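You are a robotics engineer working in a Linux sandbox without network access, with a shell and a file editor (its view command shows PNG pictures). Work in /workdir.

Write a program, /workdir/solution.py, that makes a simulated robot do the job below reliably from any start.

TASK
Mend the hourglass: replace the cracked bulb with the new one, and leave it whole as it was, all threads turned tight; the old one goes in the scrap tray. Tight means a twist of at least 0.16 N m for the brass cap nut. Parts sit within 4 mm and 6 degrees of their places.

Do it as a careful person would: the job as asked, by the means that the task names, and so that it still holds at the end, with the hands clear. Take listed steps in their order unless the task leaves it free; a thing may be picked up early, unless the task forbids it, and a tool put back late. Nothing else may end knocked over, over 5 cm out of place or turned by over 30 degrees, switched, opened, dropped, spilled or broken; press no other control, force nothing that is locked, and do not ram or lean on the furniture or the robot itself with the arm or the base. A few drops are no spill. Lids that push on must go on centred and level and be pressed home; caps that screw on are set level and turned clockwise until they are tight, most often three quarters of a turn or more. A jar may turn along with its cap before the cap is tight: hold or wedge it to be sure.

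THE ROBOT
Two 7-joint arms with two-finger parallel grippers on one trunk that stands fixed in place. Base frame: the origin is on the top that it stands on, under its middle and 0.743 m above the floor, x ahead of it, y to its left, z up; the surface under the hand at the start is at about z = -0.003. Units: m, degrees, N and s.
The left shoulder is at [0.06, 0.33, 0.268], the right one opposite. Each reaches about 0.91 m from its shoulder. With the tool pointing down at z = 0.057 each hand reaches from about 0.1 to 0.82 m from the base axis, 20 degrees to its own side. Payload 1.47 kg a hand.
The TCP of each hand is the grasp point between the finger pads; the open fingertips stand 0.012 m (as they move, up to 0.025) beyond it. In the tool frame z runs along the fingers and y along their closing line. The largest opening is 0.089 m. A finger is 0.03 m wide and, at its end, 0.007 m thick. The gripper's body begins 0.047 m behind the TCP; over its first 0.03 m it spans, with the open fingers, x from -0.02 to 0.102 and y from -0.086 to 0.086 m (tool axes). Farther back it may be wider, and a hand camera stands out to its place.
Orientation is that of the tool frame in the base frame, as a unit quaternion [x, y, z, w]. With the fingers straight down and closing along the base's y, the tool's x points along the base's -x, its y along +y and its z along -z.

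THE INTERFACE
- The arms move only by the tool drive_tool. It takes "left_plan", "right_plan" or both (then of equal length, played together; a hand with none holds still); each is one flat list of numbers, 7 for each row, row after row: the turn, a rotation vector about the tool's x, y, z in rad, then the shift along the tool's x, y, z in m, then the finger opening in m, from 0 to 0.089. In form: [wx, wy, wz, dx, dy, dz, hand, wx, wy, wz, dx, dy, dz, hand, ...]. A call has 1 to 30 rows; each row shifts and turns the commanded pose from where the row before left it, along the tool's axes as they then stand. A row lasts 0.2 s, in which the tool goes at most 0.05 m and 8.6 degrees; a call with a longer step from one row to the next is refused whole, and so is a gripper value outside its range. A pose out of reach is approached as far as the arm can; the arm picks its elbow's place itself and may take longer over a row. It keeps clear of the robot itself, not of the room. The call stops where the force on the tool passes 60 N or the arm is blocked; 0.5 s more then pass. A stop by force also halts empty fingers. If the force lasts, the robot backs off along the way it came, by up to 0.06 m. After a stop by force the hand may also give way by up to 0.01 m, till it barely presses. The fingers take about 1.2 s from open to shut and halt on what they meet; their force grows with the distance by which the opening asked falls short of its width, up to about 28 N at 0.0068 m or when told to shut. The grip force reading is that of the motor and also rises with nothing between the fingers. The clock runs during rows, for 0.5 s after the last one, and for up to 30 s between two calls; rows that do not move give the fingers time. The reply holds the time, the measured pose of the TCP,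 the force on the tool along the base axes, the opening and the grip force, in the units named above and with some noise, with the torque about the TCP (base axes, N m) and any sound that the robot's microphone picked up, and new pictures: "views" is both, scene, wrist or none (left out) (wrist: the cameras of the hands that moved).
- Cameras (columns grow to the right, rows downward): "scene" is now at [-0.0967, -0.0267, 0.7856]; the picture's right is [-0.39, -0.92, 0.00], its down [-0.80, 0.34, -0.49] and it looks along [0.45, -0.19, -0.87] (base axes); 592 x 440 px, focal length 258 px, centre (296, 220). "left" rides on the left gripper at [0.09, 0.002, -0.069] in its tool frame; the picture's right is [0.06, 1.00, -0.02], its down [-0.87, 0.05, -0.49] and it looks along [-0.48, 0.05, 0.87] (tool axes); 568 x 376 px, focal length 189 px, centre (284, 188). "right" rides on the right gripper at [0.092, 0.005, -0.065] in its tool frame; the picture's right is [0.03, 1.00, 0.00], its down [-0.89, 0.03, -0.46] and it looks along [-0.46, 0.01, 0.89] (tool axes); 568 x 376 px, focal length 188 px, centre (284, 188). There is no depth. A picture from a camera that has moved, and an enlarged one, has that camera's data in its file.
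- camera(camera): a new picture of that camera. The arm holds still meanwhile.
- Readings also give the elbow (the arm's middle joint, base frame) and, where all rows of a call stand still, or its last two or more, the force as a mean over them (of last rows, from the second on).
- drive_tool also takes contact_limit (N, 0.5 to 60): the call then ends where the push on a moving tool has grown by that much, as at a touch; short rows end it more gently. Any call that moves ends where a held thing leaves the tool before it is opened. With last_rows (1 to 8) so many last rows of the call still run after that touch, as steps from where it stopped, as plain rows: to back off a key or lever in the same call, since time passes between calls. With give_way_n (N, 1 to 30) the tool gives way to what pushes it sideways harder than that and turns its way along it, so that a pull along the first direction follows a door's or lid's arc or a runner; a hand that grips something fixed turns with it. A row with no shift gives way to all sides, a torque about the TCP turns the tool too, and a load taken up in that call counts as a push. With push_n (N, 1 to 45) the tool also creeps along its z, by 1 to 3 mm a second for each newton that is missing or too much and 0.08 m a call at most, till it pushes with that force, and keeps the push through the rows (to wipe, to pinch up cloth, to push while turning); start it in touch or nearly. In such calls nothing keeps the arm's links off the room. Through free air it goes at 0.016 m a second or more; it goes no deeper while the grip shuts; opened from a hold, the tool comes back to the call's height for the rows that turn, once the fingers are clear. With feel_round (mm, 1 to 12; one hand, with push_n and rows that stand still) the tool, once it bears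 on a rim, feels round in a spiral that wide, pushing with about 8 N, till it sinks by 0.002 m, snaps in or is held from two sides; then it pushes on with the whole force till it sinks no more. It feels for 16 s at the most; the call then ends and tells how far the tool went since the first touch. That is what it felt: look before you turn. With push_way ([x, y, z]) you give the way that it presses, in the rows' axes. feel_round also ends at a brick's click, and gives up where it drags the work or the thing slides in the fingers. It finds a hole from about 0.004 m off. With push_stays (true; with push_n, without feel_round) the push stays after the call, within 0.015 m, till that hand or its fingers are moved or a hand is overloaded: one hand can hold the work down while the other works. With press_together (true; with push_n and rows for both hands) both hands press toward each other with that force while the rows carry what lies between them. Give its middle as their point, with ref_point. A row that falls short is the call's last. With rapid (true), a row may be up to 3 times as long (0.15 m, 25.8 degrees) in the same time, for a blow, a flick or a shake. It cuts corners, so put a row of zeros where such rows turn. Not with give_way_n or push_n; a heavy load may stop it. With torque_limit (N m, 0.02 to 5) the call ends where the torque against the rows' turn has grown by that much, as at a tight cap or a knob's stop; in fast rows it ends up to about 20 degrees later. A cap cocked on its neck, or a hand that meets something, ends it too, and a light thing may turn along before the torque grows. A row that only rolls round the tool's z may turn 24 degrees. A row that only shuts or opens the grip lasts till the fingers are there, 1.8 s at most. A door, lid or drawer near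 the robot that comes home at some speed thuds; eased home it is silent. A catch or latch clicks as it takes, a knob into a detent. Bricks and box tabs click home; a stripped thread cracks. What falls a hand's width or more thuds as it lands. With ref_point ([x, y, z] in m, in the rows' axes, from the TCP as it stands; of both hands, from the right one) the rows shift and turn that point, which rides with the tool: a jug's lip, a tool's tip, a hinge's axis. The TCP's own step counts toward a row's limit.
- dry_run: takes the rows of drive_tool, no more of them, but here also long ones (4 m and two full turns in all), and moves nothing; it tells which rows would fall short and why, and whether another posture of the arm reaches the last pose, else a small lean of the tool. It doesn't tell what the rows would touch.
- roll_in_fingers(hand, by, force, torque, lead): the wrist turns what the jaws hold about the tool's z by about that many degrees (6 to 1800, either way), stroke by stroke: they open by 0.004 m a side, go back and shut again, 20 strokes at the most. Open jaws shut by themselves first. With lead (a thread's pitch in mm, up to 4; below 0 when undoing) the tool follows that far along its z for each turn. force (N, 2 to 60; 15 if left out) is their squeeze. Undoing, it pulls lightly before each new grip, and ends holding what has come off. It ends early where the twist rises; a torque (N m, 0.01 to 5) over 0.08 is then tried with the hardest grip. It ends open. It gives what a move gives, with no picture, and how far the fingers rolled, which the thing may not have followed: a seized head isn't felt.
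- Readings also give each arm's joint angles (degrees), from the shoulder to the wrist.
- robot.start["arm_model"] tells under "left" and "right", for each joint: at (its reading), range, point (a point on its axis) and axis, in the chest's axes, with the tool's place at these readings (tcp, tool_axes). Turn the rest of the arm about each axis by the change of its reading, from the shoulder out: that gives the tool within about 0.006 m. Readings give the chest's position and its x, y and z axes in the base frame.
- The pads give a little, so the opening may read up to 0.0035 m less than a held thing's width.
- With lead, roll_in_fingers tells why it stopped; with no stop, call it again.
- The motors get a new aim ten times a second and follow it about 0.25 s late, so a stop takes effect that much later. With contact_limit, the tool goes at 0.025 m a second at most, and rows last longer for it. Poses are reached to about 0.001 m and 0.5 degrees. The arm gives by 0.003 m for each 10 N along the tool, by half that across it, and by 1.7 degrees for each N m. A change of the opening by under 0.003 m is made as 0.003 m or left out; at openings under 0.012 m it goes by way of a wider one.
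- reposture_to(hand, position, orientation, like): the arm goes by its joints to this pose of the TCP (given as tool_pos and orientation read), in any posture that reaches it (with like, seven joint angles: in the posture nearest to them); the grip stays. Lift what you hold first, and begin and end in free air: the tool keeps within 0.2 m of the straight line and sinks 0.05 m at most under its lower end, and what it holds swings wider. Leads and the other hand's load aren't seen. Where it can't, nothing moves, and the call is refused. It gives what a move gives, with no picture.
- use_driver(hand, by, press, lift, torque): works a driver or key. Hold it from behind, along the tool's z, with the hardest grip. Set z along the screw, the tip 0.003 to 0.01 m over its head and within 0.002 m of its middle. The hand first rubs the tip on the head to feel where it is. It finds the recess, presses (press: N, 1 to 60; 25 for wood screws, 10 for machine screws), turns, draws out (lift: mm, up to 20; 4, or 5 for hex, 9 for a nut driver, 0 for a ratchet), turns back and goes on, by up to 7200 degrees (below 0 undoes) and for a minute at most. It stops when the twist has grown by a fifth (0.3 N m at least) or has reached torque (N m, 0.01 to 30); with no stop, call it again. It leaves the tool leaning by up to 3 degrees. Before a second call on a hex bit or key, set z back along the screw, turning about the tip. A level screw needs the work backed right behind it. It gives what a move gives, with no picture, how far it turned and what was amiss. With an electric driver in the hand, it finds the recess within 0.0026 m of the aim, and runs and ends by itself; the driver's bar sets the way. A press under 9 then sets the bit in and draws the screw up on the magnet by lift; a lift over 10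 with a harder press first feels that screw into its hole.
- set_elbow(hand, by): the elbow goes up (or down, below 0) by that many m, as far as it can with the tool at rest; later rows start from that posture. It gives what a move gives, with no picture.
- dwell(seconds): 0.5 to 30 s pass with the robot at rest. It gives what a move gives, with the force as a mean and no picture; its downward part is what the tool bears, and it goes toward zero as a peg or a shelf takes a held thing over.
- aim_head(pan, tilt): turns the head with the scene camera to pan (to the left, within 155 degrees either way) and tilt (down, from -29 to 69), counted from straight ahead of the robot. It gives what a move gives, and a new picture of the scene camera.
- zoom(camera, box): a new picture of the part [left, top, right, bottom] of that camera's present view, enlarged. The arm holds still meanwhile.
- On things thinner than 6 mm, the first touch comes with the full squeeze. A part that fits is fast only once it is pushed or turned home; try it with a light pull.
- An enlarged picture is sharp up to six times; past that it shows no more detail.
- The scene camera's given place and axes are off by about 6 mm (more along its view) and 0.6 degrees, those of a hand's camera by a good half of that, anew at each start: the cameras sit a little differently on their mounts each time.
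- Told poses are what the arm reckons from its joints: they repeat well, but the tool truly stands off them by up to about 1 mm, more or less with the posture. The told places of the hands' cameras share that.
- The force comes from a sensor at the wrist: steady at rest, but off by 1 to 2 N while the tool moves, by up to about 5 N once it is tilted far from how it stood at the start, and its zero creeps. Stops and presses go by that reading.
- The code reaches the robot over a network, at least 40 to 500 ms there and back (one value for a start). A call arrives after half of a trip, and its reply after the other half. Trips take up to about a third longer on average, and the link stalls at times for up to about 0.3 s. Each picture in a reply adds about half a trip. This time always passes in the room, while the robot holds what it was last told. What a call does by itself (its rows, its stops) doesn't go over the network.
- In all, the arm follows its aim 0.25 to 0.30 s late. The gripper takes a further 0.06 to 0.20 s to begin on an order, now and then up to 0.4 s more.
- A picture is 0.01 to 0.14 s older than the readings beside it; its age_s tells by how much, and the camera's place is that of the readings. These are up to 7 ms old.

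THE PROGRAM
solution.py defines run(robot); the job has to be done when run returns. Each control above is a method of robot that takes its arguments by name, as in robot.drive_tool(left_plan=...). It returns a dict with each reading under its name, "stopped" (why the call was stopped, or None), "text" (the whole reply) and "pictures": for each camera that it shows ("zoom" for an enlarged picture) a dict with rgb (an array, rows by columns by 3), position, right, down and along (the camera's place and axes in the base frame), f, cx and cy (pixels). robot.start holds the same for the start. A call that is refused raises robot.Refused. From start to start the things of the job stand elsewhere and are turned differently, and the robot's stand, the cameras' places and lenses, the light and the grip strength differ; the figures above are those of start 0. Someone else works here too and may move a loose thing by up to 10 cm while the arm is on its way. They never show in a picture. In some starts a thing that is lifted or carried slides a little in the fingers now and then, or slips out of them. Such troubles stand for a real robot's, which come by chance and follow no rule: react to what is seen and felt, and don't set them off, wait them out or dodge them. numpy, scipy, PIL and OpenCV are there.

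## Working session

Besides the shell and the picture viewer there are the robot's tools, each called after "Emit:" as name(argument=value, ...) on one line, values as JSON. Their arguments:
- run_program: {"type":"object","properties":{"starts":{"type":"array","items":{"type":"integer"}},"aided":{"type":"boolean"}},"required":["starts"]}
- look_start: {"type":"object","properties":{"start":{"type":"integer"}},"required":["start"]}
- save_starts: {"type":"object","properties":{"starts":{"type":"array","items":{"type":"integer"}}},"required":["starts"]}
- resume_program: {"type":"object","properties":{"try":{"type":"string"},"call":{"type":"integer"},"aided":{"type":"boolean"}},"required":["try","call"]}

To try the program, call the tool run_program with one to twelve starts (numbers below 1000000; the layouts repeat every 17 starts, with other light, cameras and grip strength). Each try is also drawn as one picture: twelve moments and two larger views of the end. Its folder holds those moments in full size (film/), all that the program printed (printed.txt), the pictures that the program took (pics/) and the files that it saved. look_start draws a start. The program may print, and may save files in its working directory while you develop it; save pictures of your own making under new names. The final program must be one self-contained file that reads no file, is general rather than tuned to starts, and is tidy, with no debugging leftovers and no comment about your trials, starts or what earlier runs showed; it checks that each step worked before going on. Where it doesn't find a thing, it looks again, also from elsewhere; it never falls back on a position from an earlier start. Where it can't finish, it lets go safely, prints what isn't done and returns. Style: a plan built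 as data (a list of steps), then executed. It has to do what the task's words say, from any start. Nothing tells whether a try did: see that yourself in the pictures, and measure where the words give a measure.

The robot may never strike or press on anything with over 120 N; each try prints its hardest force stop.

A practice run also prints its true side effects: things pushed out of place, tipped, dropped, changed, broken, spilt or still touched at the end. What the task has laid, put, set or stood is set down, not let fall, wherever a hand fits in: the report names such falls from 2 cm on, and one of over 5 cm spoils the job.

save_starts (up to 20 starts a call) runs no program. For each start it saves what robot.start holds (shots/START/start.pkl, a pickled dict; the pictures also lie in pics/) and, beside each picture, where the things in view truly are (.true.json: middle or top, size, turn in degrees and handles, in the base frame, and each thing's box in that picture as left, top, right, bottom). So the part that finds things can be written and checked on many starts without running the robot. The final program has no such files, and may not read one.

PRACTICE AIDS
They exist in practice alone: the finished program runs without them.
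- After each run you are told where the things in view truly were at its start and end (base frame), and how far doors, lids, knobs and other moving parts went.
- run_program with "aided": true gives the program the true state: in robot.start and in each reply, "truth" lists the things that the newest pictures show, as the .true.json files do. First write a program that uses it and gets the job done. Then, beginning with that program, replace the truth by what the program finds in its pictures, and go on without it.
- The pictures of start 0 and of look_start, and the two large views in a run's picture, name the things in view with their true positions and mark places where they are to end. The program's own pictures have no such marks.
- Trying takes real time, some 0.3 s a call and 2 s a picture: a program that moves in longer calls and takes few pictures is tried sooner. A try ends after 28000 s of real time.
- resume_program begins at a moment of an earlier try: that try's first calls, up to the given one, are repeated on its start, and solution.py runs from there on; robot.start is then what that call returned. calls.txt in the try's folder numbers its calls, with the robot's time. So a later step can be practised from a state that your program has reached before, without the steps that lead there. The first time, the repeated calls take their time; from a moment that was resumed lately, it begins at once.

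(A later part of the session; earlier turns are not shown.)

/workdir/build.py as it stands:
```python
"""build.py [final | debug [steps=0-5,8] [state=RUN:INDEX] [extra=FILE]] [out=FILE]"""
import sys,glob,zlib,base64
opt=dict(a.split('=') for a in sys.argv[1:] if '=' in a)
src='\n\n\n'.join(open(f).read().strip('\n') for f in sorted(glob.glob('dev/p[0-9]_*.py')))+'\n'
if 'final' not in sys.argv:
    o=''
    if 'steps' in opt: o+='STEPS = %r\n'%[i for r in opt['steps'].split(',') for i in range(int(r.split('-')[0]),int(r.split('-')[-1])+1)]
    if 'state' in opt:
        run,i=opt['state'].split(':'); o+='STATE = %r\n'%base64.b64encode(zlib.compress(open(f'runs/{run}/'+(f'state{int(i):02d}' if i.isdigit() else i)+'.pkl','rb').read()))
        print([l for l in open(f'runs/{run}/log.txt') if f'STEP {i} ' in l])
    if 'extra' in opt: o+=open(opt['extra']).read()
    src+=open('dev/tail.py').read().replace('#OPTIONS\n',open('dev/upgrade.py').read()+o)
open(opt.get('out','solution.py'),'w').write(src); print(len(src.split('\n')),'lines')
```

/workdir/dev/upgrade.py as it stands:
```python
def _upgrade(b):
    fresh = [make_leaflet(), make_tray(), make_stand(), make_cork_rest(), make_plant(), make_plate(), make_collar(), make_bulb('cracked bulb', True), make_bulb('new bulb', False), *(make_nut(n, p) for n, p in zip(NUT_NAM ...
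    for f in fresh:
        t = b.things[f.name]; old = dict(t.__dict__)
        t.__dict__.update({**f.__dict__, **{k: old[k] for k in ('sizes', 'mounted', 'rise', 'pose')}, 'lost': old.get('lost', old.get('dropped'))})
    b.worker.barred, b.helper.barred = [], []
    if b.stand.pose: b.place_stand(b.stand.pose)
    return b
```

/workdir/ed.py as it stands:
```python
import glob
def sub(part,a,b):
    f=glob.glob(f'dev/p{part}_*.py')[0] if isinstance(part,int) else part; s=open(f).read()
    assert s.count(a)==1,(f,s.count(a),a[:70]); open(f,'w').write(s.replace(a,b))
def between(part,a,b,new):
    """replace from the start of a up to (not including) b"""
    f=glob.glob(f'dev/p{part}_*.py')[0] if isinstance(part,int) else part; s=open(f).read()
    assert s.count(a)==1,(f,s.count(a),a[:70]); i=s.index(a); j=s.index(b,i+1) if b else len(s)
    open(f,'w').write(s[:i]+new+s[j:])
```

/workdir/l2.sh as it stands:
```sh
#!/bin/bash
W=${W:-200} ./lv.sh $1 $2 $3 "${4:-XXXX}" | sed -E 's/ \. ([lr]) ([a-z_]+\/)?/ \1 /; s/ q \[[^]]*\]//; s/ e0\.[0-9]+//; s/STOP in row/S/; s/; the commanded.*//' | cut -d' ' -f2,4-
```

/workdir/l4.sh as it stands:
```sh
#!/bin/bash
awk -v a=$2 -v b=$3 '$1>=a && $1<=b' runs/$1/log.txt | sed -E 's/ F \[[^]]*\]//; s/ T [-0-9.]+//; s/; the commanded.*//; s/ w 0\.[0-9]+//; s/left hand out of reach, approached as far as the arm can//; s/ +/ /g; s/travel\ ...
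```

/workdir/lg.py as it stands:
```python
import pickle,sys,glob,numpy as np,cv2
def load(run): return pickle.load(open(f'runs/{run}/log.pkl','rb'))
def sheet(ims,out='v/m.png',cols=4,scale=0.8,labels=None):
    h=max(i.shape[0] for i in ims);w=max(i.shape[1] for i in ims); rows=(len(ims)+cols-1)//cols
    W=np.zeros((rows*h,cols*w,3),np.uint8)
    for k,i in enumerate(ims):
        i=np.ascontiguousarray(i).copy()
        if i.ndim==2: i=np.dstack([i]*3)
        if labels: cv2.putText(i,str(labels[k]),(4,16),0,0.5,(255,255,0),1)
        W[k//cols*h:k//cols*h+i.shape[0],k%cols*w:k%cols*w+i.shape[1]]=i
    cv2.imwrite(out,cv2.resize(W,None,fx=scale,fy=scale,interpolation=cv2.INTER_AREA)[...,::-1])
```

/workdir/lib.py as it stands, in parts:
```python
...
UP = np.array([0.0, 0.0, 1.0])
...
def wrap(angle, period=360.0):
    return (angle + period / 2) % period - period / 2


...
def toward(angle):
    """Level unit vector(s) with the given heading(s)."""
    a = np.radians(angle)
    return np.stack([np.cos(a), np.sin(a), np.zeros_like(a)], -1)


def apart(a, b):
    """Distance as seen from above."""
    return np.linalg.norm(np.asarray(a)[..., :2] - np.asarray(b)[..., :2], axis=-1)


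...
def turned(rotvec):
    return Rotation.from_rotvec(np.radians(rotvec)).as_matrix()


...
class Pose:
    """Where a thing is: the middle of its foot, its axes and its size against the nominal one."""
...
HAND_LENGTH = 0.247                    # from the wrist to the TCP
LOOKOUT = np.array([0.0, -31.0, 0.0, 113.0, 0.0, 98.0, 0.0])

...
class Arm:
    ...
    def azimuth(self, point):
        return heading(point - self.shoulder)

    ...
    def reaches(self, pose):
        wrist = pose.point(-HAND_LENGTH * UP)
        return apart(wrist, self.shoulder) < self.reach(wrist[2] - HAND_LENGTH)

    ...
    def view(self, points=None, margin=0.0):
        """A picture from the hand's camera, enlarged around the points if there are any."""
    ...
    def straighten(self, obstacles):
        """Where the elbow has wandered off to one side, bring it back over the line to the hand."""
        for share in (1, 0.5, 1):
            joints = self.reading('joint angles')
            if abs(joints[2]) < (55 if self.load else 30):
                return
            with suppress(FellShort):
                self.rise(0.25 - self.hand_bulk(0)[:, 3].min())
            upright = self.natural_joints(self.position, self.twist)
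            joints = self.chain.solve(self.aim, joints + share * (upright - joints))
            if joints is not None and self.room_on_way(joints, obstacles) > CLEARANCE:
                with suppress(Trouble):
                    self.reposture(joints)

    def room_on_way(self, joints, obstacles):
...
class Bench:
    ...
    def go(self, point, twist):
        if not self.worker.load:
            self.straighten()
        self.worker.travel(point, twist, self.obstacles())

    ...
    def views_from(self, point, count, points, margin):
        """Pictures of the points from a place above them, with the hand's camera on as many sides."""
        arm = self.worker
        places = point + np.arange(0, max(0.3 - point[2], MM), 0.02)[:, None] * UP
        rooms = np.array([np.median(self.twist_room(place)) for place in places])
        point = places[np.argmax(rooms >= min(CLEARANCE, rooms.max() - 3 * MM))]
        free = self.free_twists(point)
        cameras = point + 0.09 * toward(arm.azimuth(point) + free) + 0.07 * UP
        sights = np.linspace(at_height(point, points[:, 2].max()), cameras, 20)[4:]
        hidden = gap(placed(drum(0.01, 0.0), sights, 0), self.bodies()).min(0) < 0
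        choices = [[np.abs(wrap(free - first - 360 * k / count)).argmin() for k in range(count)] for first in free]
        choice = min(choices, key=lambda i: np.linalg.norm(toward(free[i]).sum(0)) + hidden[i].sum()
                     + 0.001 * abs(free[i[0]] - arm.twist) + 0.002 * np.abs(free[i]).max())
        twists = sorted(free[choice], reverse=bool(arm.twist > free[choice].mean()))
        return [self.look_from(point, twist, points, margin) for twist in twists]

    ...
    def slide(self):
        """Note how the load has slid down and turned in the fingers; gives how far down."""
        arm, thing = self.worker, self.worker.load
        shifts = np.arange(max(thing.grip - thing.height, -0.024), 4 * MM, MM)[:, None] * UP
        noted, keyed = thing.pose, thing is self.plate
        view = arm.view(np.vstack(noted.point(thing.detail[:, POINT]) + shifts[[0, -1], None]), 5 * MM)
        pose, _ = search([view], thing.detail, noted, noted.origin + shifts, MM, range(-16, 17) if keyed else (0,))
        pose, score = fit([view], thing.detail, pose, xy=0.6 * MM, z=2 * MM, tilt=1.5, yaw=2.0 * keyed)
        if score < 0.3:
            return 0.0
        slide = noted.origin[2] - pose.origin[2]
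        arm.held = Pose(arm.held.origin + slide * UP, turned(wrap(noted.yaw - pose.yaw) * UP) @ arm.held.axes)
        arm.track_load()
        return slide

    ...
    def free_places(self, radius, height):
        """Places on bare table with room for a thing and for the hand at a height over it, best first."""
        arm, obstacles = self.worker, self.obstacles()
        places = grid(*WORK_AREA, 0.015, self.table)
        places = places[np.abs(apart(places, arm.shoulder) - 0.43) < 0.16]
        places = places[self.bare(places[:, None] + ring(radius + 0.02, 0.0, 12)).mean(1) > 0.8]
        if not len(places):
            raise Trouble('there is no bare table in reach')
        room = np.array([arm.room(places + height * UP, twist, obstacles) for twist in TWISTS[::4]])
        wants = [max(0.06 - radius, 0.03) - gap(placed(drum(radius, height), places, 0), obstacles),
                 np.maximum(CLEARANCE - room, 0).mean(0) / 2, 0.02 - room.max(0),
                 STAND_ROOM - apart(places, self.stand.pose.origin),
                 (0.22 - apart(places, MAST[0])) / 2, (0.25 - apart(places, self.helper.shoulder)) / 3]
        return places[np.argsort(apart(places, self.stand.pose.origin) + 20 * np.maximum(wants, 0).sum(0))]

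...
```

```bash
cd /workdir && ./l4.sh 029_start128 536 556 | grep -v TROUBLE | uniq -f1 | head -40; ./l4.sh 029_start128 620 622
```

```text
536 . l go 15 [0.0062 0.6162 0.0973] tw88 e0.56 q [-77, -24, -26, 162, -15, 41, 99]
538 . l go 10 [0.006 0.6163 0.0978] tw-96 e0.51 q [-44, -40, -61, 160, -45, 53, -62]
539 examine top plate False 0.17 [-0.0074 0.6286 -0.0129] t14 h-9 
539 sight top plate 0.24 [0.0497 0.4871 0.0054] t12
540 . l rise/follow/move 5 [0.0063 0.6162 0.274 ] tw-96 e0.48 q [-46, -51, -39, 140, -29, 85, -65]
541 . l straighten/straighten/reposture 0 [0.0062 0.6157 0.2749] tw-96 e0.53 q [-100, -38, 0, 142, 0, 75, -96]
542 . l go 15 [0.05 0.4902 0.1124] tw-47 e0.37 q [-70, -78, -34, 181, -33, 78, -23]
544 . l rise/follow/move 5 [0.0496 0.4905 0.1129] tw-47 e0.37 q [-70, -79, -34, 181, -33, 78, -23]
544 TEXT [": row 1 (row 1: the arm would meet the robot's body; short by 0.033 m and 1.0 degrees)"]
545 . l rise/follow/move 5 [0.0495 0.4905 0.1129] tw-47 e0.37 q [-70, -79, -34, 181, -33, 78, -23]
545 TEXT [": row 1 (row 1: the arm would meet the robot's body; short by 0.032 m and 1.0 degrees)"]
546 . l rise/follow/move 5 [0.0495 0.4905 0.1129] tw-47 e0.37 q [-70, -79, -34, 181, -33, 78, -23]
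546 TEXT [": row 1 (row 1: the arm would meet the robot's body; short by 0.032 m and 1.0 degrees)"]
547 . l go 6 [0.0491 0.4908 0.1129] tw-45 e0.37 q [-70, -78, -33, 181, -33, 77, -21]
547 TEXT [": row 1 (row 1: the arm would meet the robot's body; short by 0.001 m and 6.0 degrees)"]
548 examine top plate False 0.14 [ 0.0544 0.4846 -0.0098] t13 h9 
549 . l rise/follow/move 4 [0.0491 0.4908 0.113 ] tw-45 e0.37 q [-70, -78, -33, 181, -33, 78, -21]
549 TEXT [": row 1 (row 1: the arm would meet the robot's body; short by 0.034 m and 0.0 degrees)"]
550 . l rise/follow/move 4 [0.0491 0.4908 0.113 ] tw-45 e0.37 q [-70, -78, -33, 181, -33, 78, -21]
550 TEXT [": row 1 (row 1: the arm would meet the robot's body; short by 0.034 m and 0.0 degrees)"]
551 . l rise/follow/move 4 [0.0491 0.4908 0.113 ] tw-45 e0.37 q [-70, -78, -33, 181, -33, 78, -21]
551 TEXT [": row 1 (row 1: the arm would meet the robot's body; short by 0.034 m and 0.0 degrees)"]
552 . l rise/follow/move 4 [0.0491 0.4908 0.113 ] tw-45 e0.37 q [-70, -78, -33, 181, -33, 78, -21]
552 TEXT [": row 1 (row 1: the arm would meet the robot's body; short by 0.034 m and 0.0 degrees)"]
553 . l rise/follow/move 4 [0.0491 0.4908 0.113 ] tw-45 e0.37 q [-70, -78, -33, 181, -33, 78, -21]
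553 TEXT [": row 1 (row 1: the arm would meet the robot's body; short by 0.039 m and 0.0 degrees)"]
554 . l rise/follow/move 4 [0.0491 0.4908 0.113 ] tw-45 e0.37 q [-70, -78, -33, 181, -33, 78, -21]
554 TEXT [": row 1 (row 1: the arm would meet the robot's body; short by 0.034 m and 0.0 degrees)"]
555 . l rise/follow/move 4 [0.0491 0.4908 0.113 ] tw-45 e0.37 q [-70, -78, -33, 181, -33, 78, -21]
555 TEXT [": row 1 (row 1: the arm would meet the robot's body; short by 0.034 m and 0.0 degrees)"]
556 . l rise/follow/move 4 [0.0491 0.4908 0.113 ] tw-45 e0.37 q [-70, -78, -33, 181, -33, 78, -21]
556 TEXT [": row 1 (row 1: the arm would meet the robot's body; short by 0.034 m and 0.0 degrees)"]
620 . l rise/follow/move 5 [0.0491 0.4908 0.113 ] tw-45 e0.37 q [-70, -78, -33, 181, -33, 78, -21]
620 TEXT [": row 1 (row 1: the arm would meet the robot's body; short by 0.032 m and 0.0 degrees)"]
620 TROUBLE the left arm fell short (out of reach)
621 . l rise/follow/move 5 [0.0491 0.4908 0.113 ] tw-45 e0.37 q [-70, -78, -33, 181, -33, 78, -21]
621 TEXT [": row 1 (row 1: the arm would meet the robot's body; short by 0.032 m and 0.0 degrees)"]
621 TROUBLE the left arm fell short (out of reach)
621 TROUBLE there is no clear way for the hand
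622 . l rise/follow/move 4 [0.0491 0.4908 0.113 ] tw-45 e0.37 q [-70, -78, -33, 181, -33, 78, -21]
622 TEXT [": row 1 (row 1: the arm would meet the robot's body; short by 0.039 m and 0.0 degrees)"]
622 TROUBLE the left arm fell short (out of reach)
```

```bash
cd /workdir && python - <<'E'
from ed import *
sub(6,'''        slide = noted.origin[2] - pose.origin[2]
        arm.held = Pose(arm.held.origin + slide * UP, turned(wrap(noted.yaw - pose.yaw) * UP) @ arm.held.axes)
''','''        slide, turn = noted.origin[2] - pose.origin[2], wrap(noted.yaw - pose.yaw)
        arm.held = Pose(arm.held.origin + slide * UP, turned(turn * UP) @ arm.held.axes, noted.scale)
''')
sub(6,"(0.25 - apart(places, self.helper.shoulder)) / 3]\n        return places","0.25 - apart(places, self.helper.shoulder)]\n        return places")
sub(6,'''        with suppress(Trouble):
            self.go(point, twist)
        return self.worker.view(*subject)''','''        arm = self.worker
        with suppress(Trouble):
            self.go(point + max(FOLDED + 0.02 - apart(point, arm.shoulder), 0) * toward(arm.azimuth(point)), twist)
        return arm.view(*subject)''')
sub(5,'''LOOKOUT = np''','''FOLDED = 0.18                          # with the wrist nearer than this to the shoulder, the arm jams
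LOOKOUT = np''')
sub(5,"return apart(wrist, self.shoulder) < self.reach","return FOLDED < apart(wrist, self.shoulder) < self.reach")
E
grep -n "reaches(" dev/p*.py; python build.py final out=lib.py && awk 'length>120' lib.py; (for g in "17 18 19 20 21 22 23 24 25" "26 27 28 29 30 31 32 33"; do OMP_NUM_THREADS=1 python mock.py $g 2>&1 & done; wait) | grep -v "no IK" | sed -E 's/views.*s (left|right)/\1/; s/ hold.*//; s/\[304, 304, 304\]//' | sort -n | cut -c1-170; ./l2.sh 029_start116 410 424 | cut -c1-140
```

```text
dev/p5_arm.py:131:    def reaches(self, pose):
dev/p7_fallen.py:105:        if np.abs(twists).max() < 160 and arm.reaches(high):
2008 lines
0 right [  0. -50.] shift [0. 0.]  45,-50:d17,r58 46,-43:d16,r30 40,-56:d18,r48 44,-30:d16,r44 33,-60:d19,r56
1 left [ 60. -85.] shift [0.03 0.01]  21,2:d22,r21 39,9:d30,r31 42,17:d40,r27 48,27:d50,r55 18,-4:d16,r33
2 left [ 60. -85.] shift [0. 0.]  42,16:d29,r26 43,23:d37,r25 24,3:d16,r21 47,37:d50,r63 41,3:d16,r21
3 left [ 60. -60.] shift [0. 0.]  36,7:d20,r53 34,15:d27,r49 36,22:d35,r29 42,36:d49,r51 48,-7:d16,r25
4 left [0. 0.] shift [0. 0.]  33,-16:d17,r60 26,-17:d17,r44 41,-13:d19,r53 36,11:d15,r30 47,-9:d22,r34
5 left [ 60. -85.] shift [0.04 0.01]  38,-3:d19,r38 19,9:d28,r48 40,-10:d16,r22 49,36:d59,r66 40,2:d26,r22
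6 left [0. 0.] shift [ 0.03 -0.02]  24,-7:d17,r56 30,-2:d16,r33 31,-10:d23,r35 42,-7:d28,r67 24,-14:d24,r37
7 left [0. 0.] shift [0. 0.]  38,-10:d17,r59 30,-11:d16,r35 22,-13:d18,r49 48,-7:d23,r54 35,-17:d23,r34
8 left [0. 0.] shift [ 0.04 -0.01]  27,-19:d16,r50 27,12:d18,r59 37,-8:d18,r67 36,3:d18,r57 33,-15:d16,r38
9 left [ 60. -85.] shift [-0.01  0.13]  22,4:d16,r22 38,8:d28,r33 41,16:d35,r33 45,27:d46,r52 35,37:d51,r33
10 left [0. 0.] shift [0. 0.]  21,-1:d16,r27 17,-8:d15,r37 33,1:d15,r19 37,56:d71,r63 22,55:d69,r31
11 left [  0. -25.] shift [0. 0.]  21,7:d19,r47 28,-21:d17,r59 19,-11:d17,r58 36,55:d60,r61 24,-16:d16,r28
12 left [ 60. -60.] shift [0. 0.]  29,-21:d17,r62 39,-9:d18,r74 34,-16:d17,r46 43,1:d23,r52 21,10:d15,r38
13 left [  60. -110.] shift [0. 0.]  21,2:d18,r21 41,31:d47,r36 35,37:d52,r32 50,37:d56,r70 40,-6:d15,r20
14 left [0. 0.] shift [0. 0.]  40,2:d16,r54 35,-1:d18,r48 23,0:d18,r63 29,-10:d27,r69 42,-4:d23,r24
15 left [ 60. -60.] shift [0. 0.]  27,-19:d18,r61 33,-15:d17,r38 41,-6:d19,r58 30,12:d17,r42 40,-13:d22,r26
16 left [  60. -110.] shift [0.04 0.08]  36,-5:d16,r14 39,31:d52,r36 16,-7:d16,r33 31,40:d60,r74 45,41:d64,r43
410 l screw_on_nut/stroke 15 [.2707 .1815 .1849] tw152 F [.8,0.0,0.2] T .0 w .0316
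411 fit match stand .40 [ .3163 .1616 -.0056] y37.4 t0.0 s0.949 moved [-.1 -.5 . ] | rise 2.5 
412 l settle/move 1 [.271 .1803 .1852] tw152 F [.6,-.2,0.1] T .0 w .0316
413 l screw_on_nut/stroke 15 [.2711 .1803 .1844] tw-152 F [.6,0.9,3.5] T .01 w .0189
414 l screw_on_nut/stroke 15 [.271 .18 .1838] tw153 F [.4,0.0,0.1] T .0 w .0319
415 fit match stand .35 [ .3156 .161 -.0056] y58.5 t0.0 s0.949 moved [-.7 -.7 . ] | rise 1.8 
416 l settle/move 1 [.266 .1619 .185 ] tw152 F [1.4,1.5,0.6] T .0 w .0325
417 l screw_on_nut/stroke 15 [.2661 .1619 .1846] tw-152 F [-.3,-1.8,3.6] T .04 w .0189
418 l screw_on_nut/stroke 15 [.2662 .1622 .1837] tw152 F [.4,-.1,0.1] T .01 w .0316
419 fit match stand .25 [ .317 .1482 -.0056] y41.6 t0.0 s0.949 moved [ 1.4 -12.8 . ] | rise 1.0 
419 TROUBLE the stand is no longer where it was seen
420 l follow/move 3 [.2654 .1625 .2691] tw153 F [.4,0.1,0.1] T -.01 w .0316
421 l go 5 [.315 .1613 .2492] tw96 F [.2,-.1,0.1] T -.01 w .0496
423 l go 10 [.315 .1613 .2498] tw-88 F [.3,-.3,0.1] T .01 w .0496
424 fit match stand .59 [ .3187 .1454 -.0054] y45.5 t0.0 s0.949 moved [ 3.2 -15.5 .2] 
```

```bash
cd /workdir; ls; wc -l dev/p*; cat build.py
```

```text
build.py
cal.pkl
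cal.py
d1.py
d2.py
d3.py
d4.py
d5.py
d6.py
d7.py
d8.py
dev
e1.py
e2.py
e3.py
e4.py
ed.py
ev.py
fp.py
l2.sh
l3.sh
l4.sh
lay.py
lg.py
lib.py
lib_old.py
lv.sh
m1.sh
mock.py
mont.py
multi.py
pics
q1.py
runs
s1.py
s2.py
sh.sh
shots
solution.py
start0
sv.py
t1.py
t10.py
t2.py
t3.py
t4.py
t5.py
t6.py
t7.py
t8.py
t9.py
tq.py
ty.py
v
vis.py
wk.py
  106 dev/p1_geometry.py
   89 dev/p2_shapes.py
  202 dev/p3_vision.py
  176 dev/p4_things.py
  372 dev/p5_arm.py
  305 dev/p6_bench.py
  243 dev/p7_fallen.py
  509 dev/p8_steps.py
 2002 total
"""build.py [final | debug [steps=0-5,8] [state=RUN:INDEX] [extra=FILE]] [out=FILE]"""
import sys,glob,zlib,base64
opt=dict(a.split('=') for a in sys.argv[1:] if '=' in a)
src='\n\n\n'.join(open(f).read().strip('\n') for f in sorted(glob.glob('dev/p[0-9]_*.py')))+'\n'
if 'final' not in sys.argv:
    o=''
    if 'steps' in opt: o+='STEPS = %r\n'%[i for r in opt['steps'].split(',') for i in range(int(r.split('-')[0]),int(r.split('-')[-1])+1)]
    if 'state' in opt:
        run,i=opt['state'].split(':'); o+='STATE = %r\n'%base64.b64encode(zlib.compress(open(f'runs/{run}/'+(f'state{int(i):02d}' if i.isdigit() else i)+'.pkl','rb').read()))
        print([l for l in open(f'runs/{run}/log.txt') if f'STEP {i} ' in l])
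    if 'extra' in opt: o+=open(opt['extra']).read()
    src+=open('dev/tail.py').read().replace('#OPTIONS\n',open('dev/upgrade.py').read()+o)
open(opt.get('out','solution.py'),'w').write(src); print(len(src.split('\n')),'lines')
```

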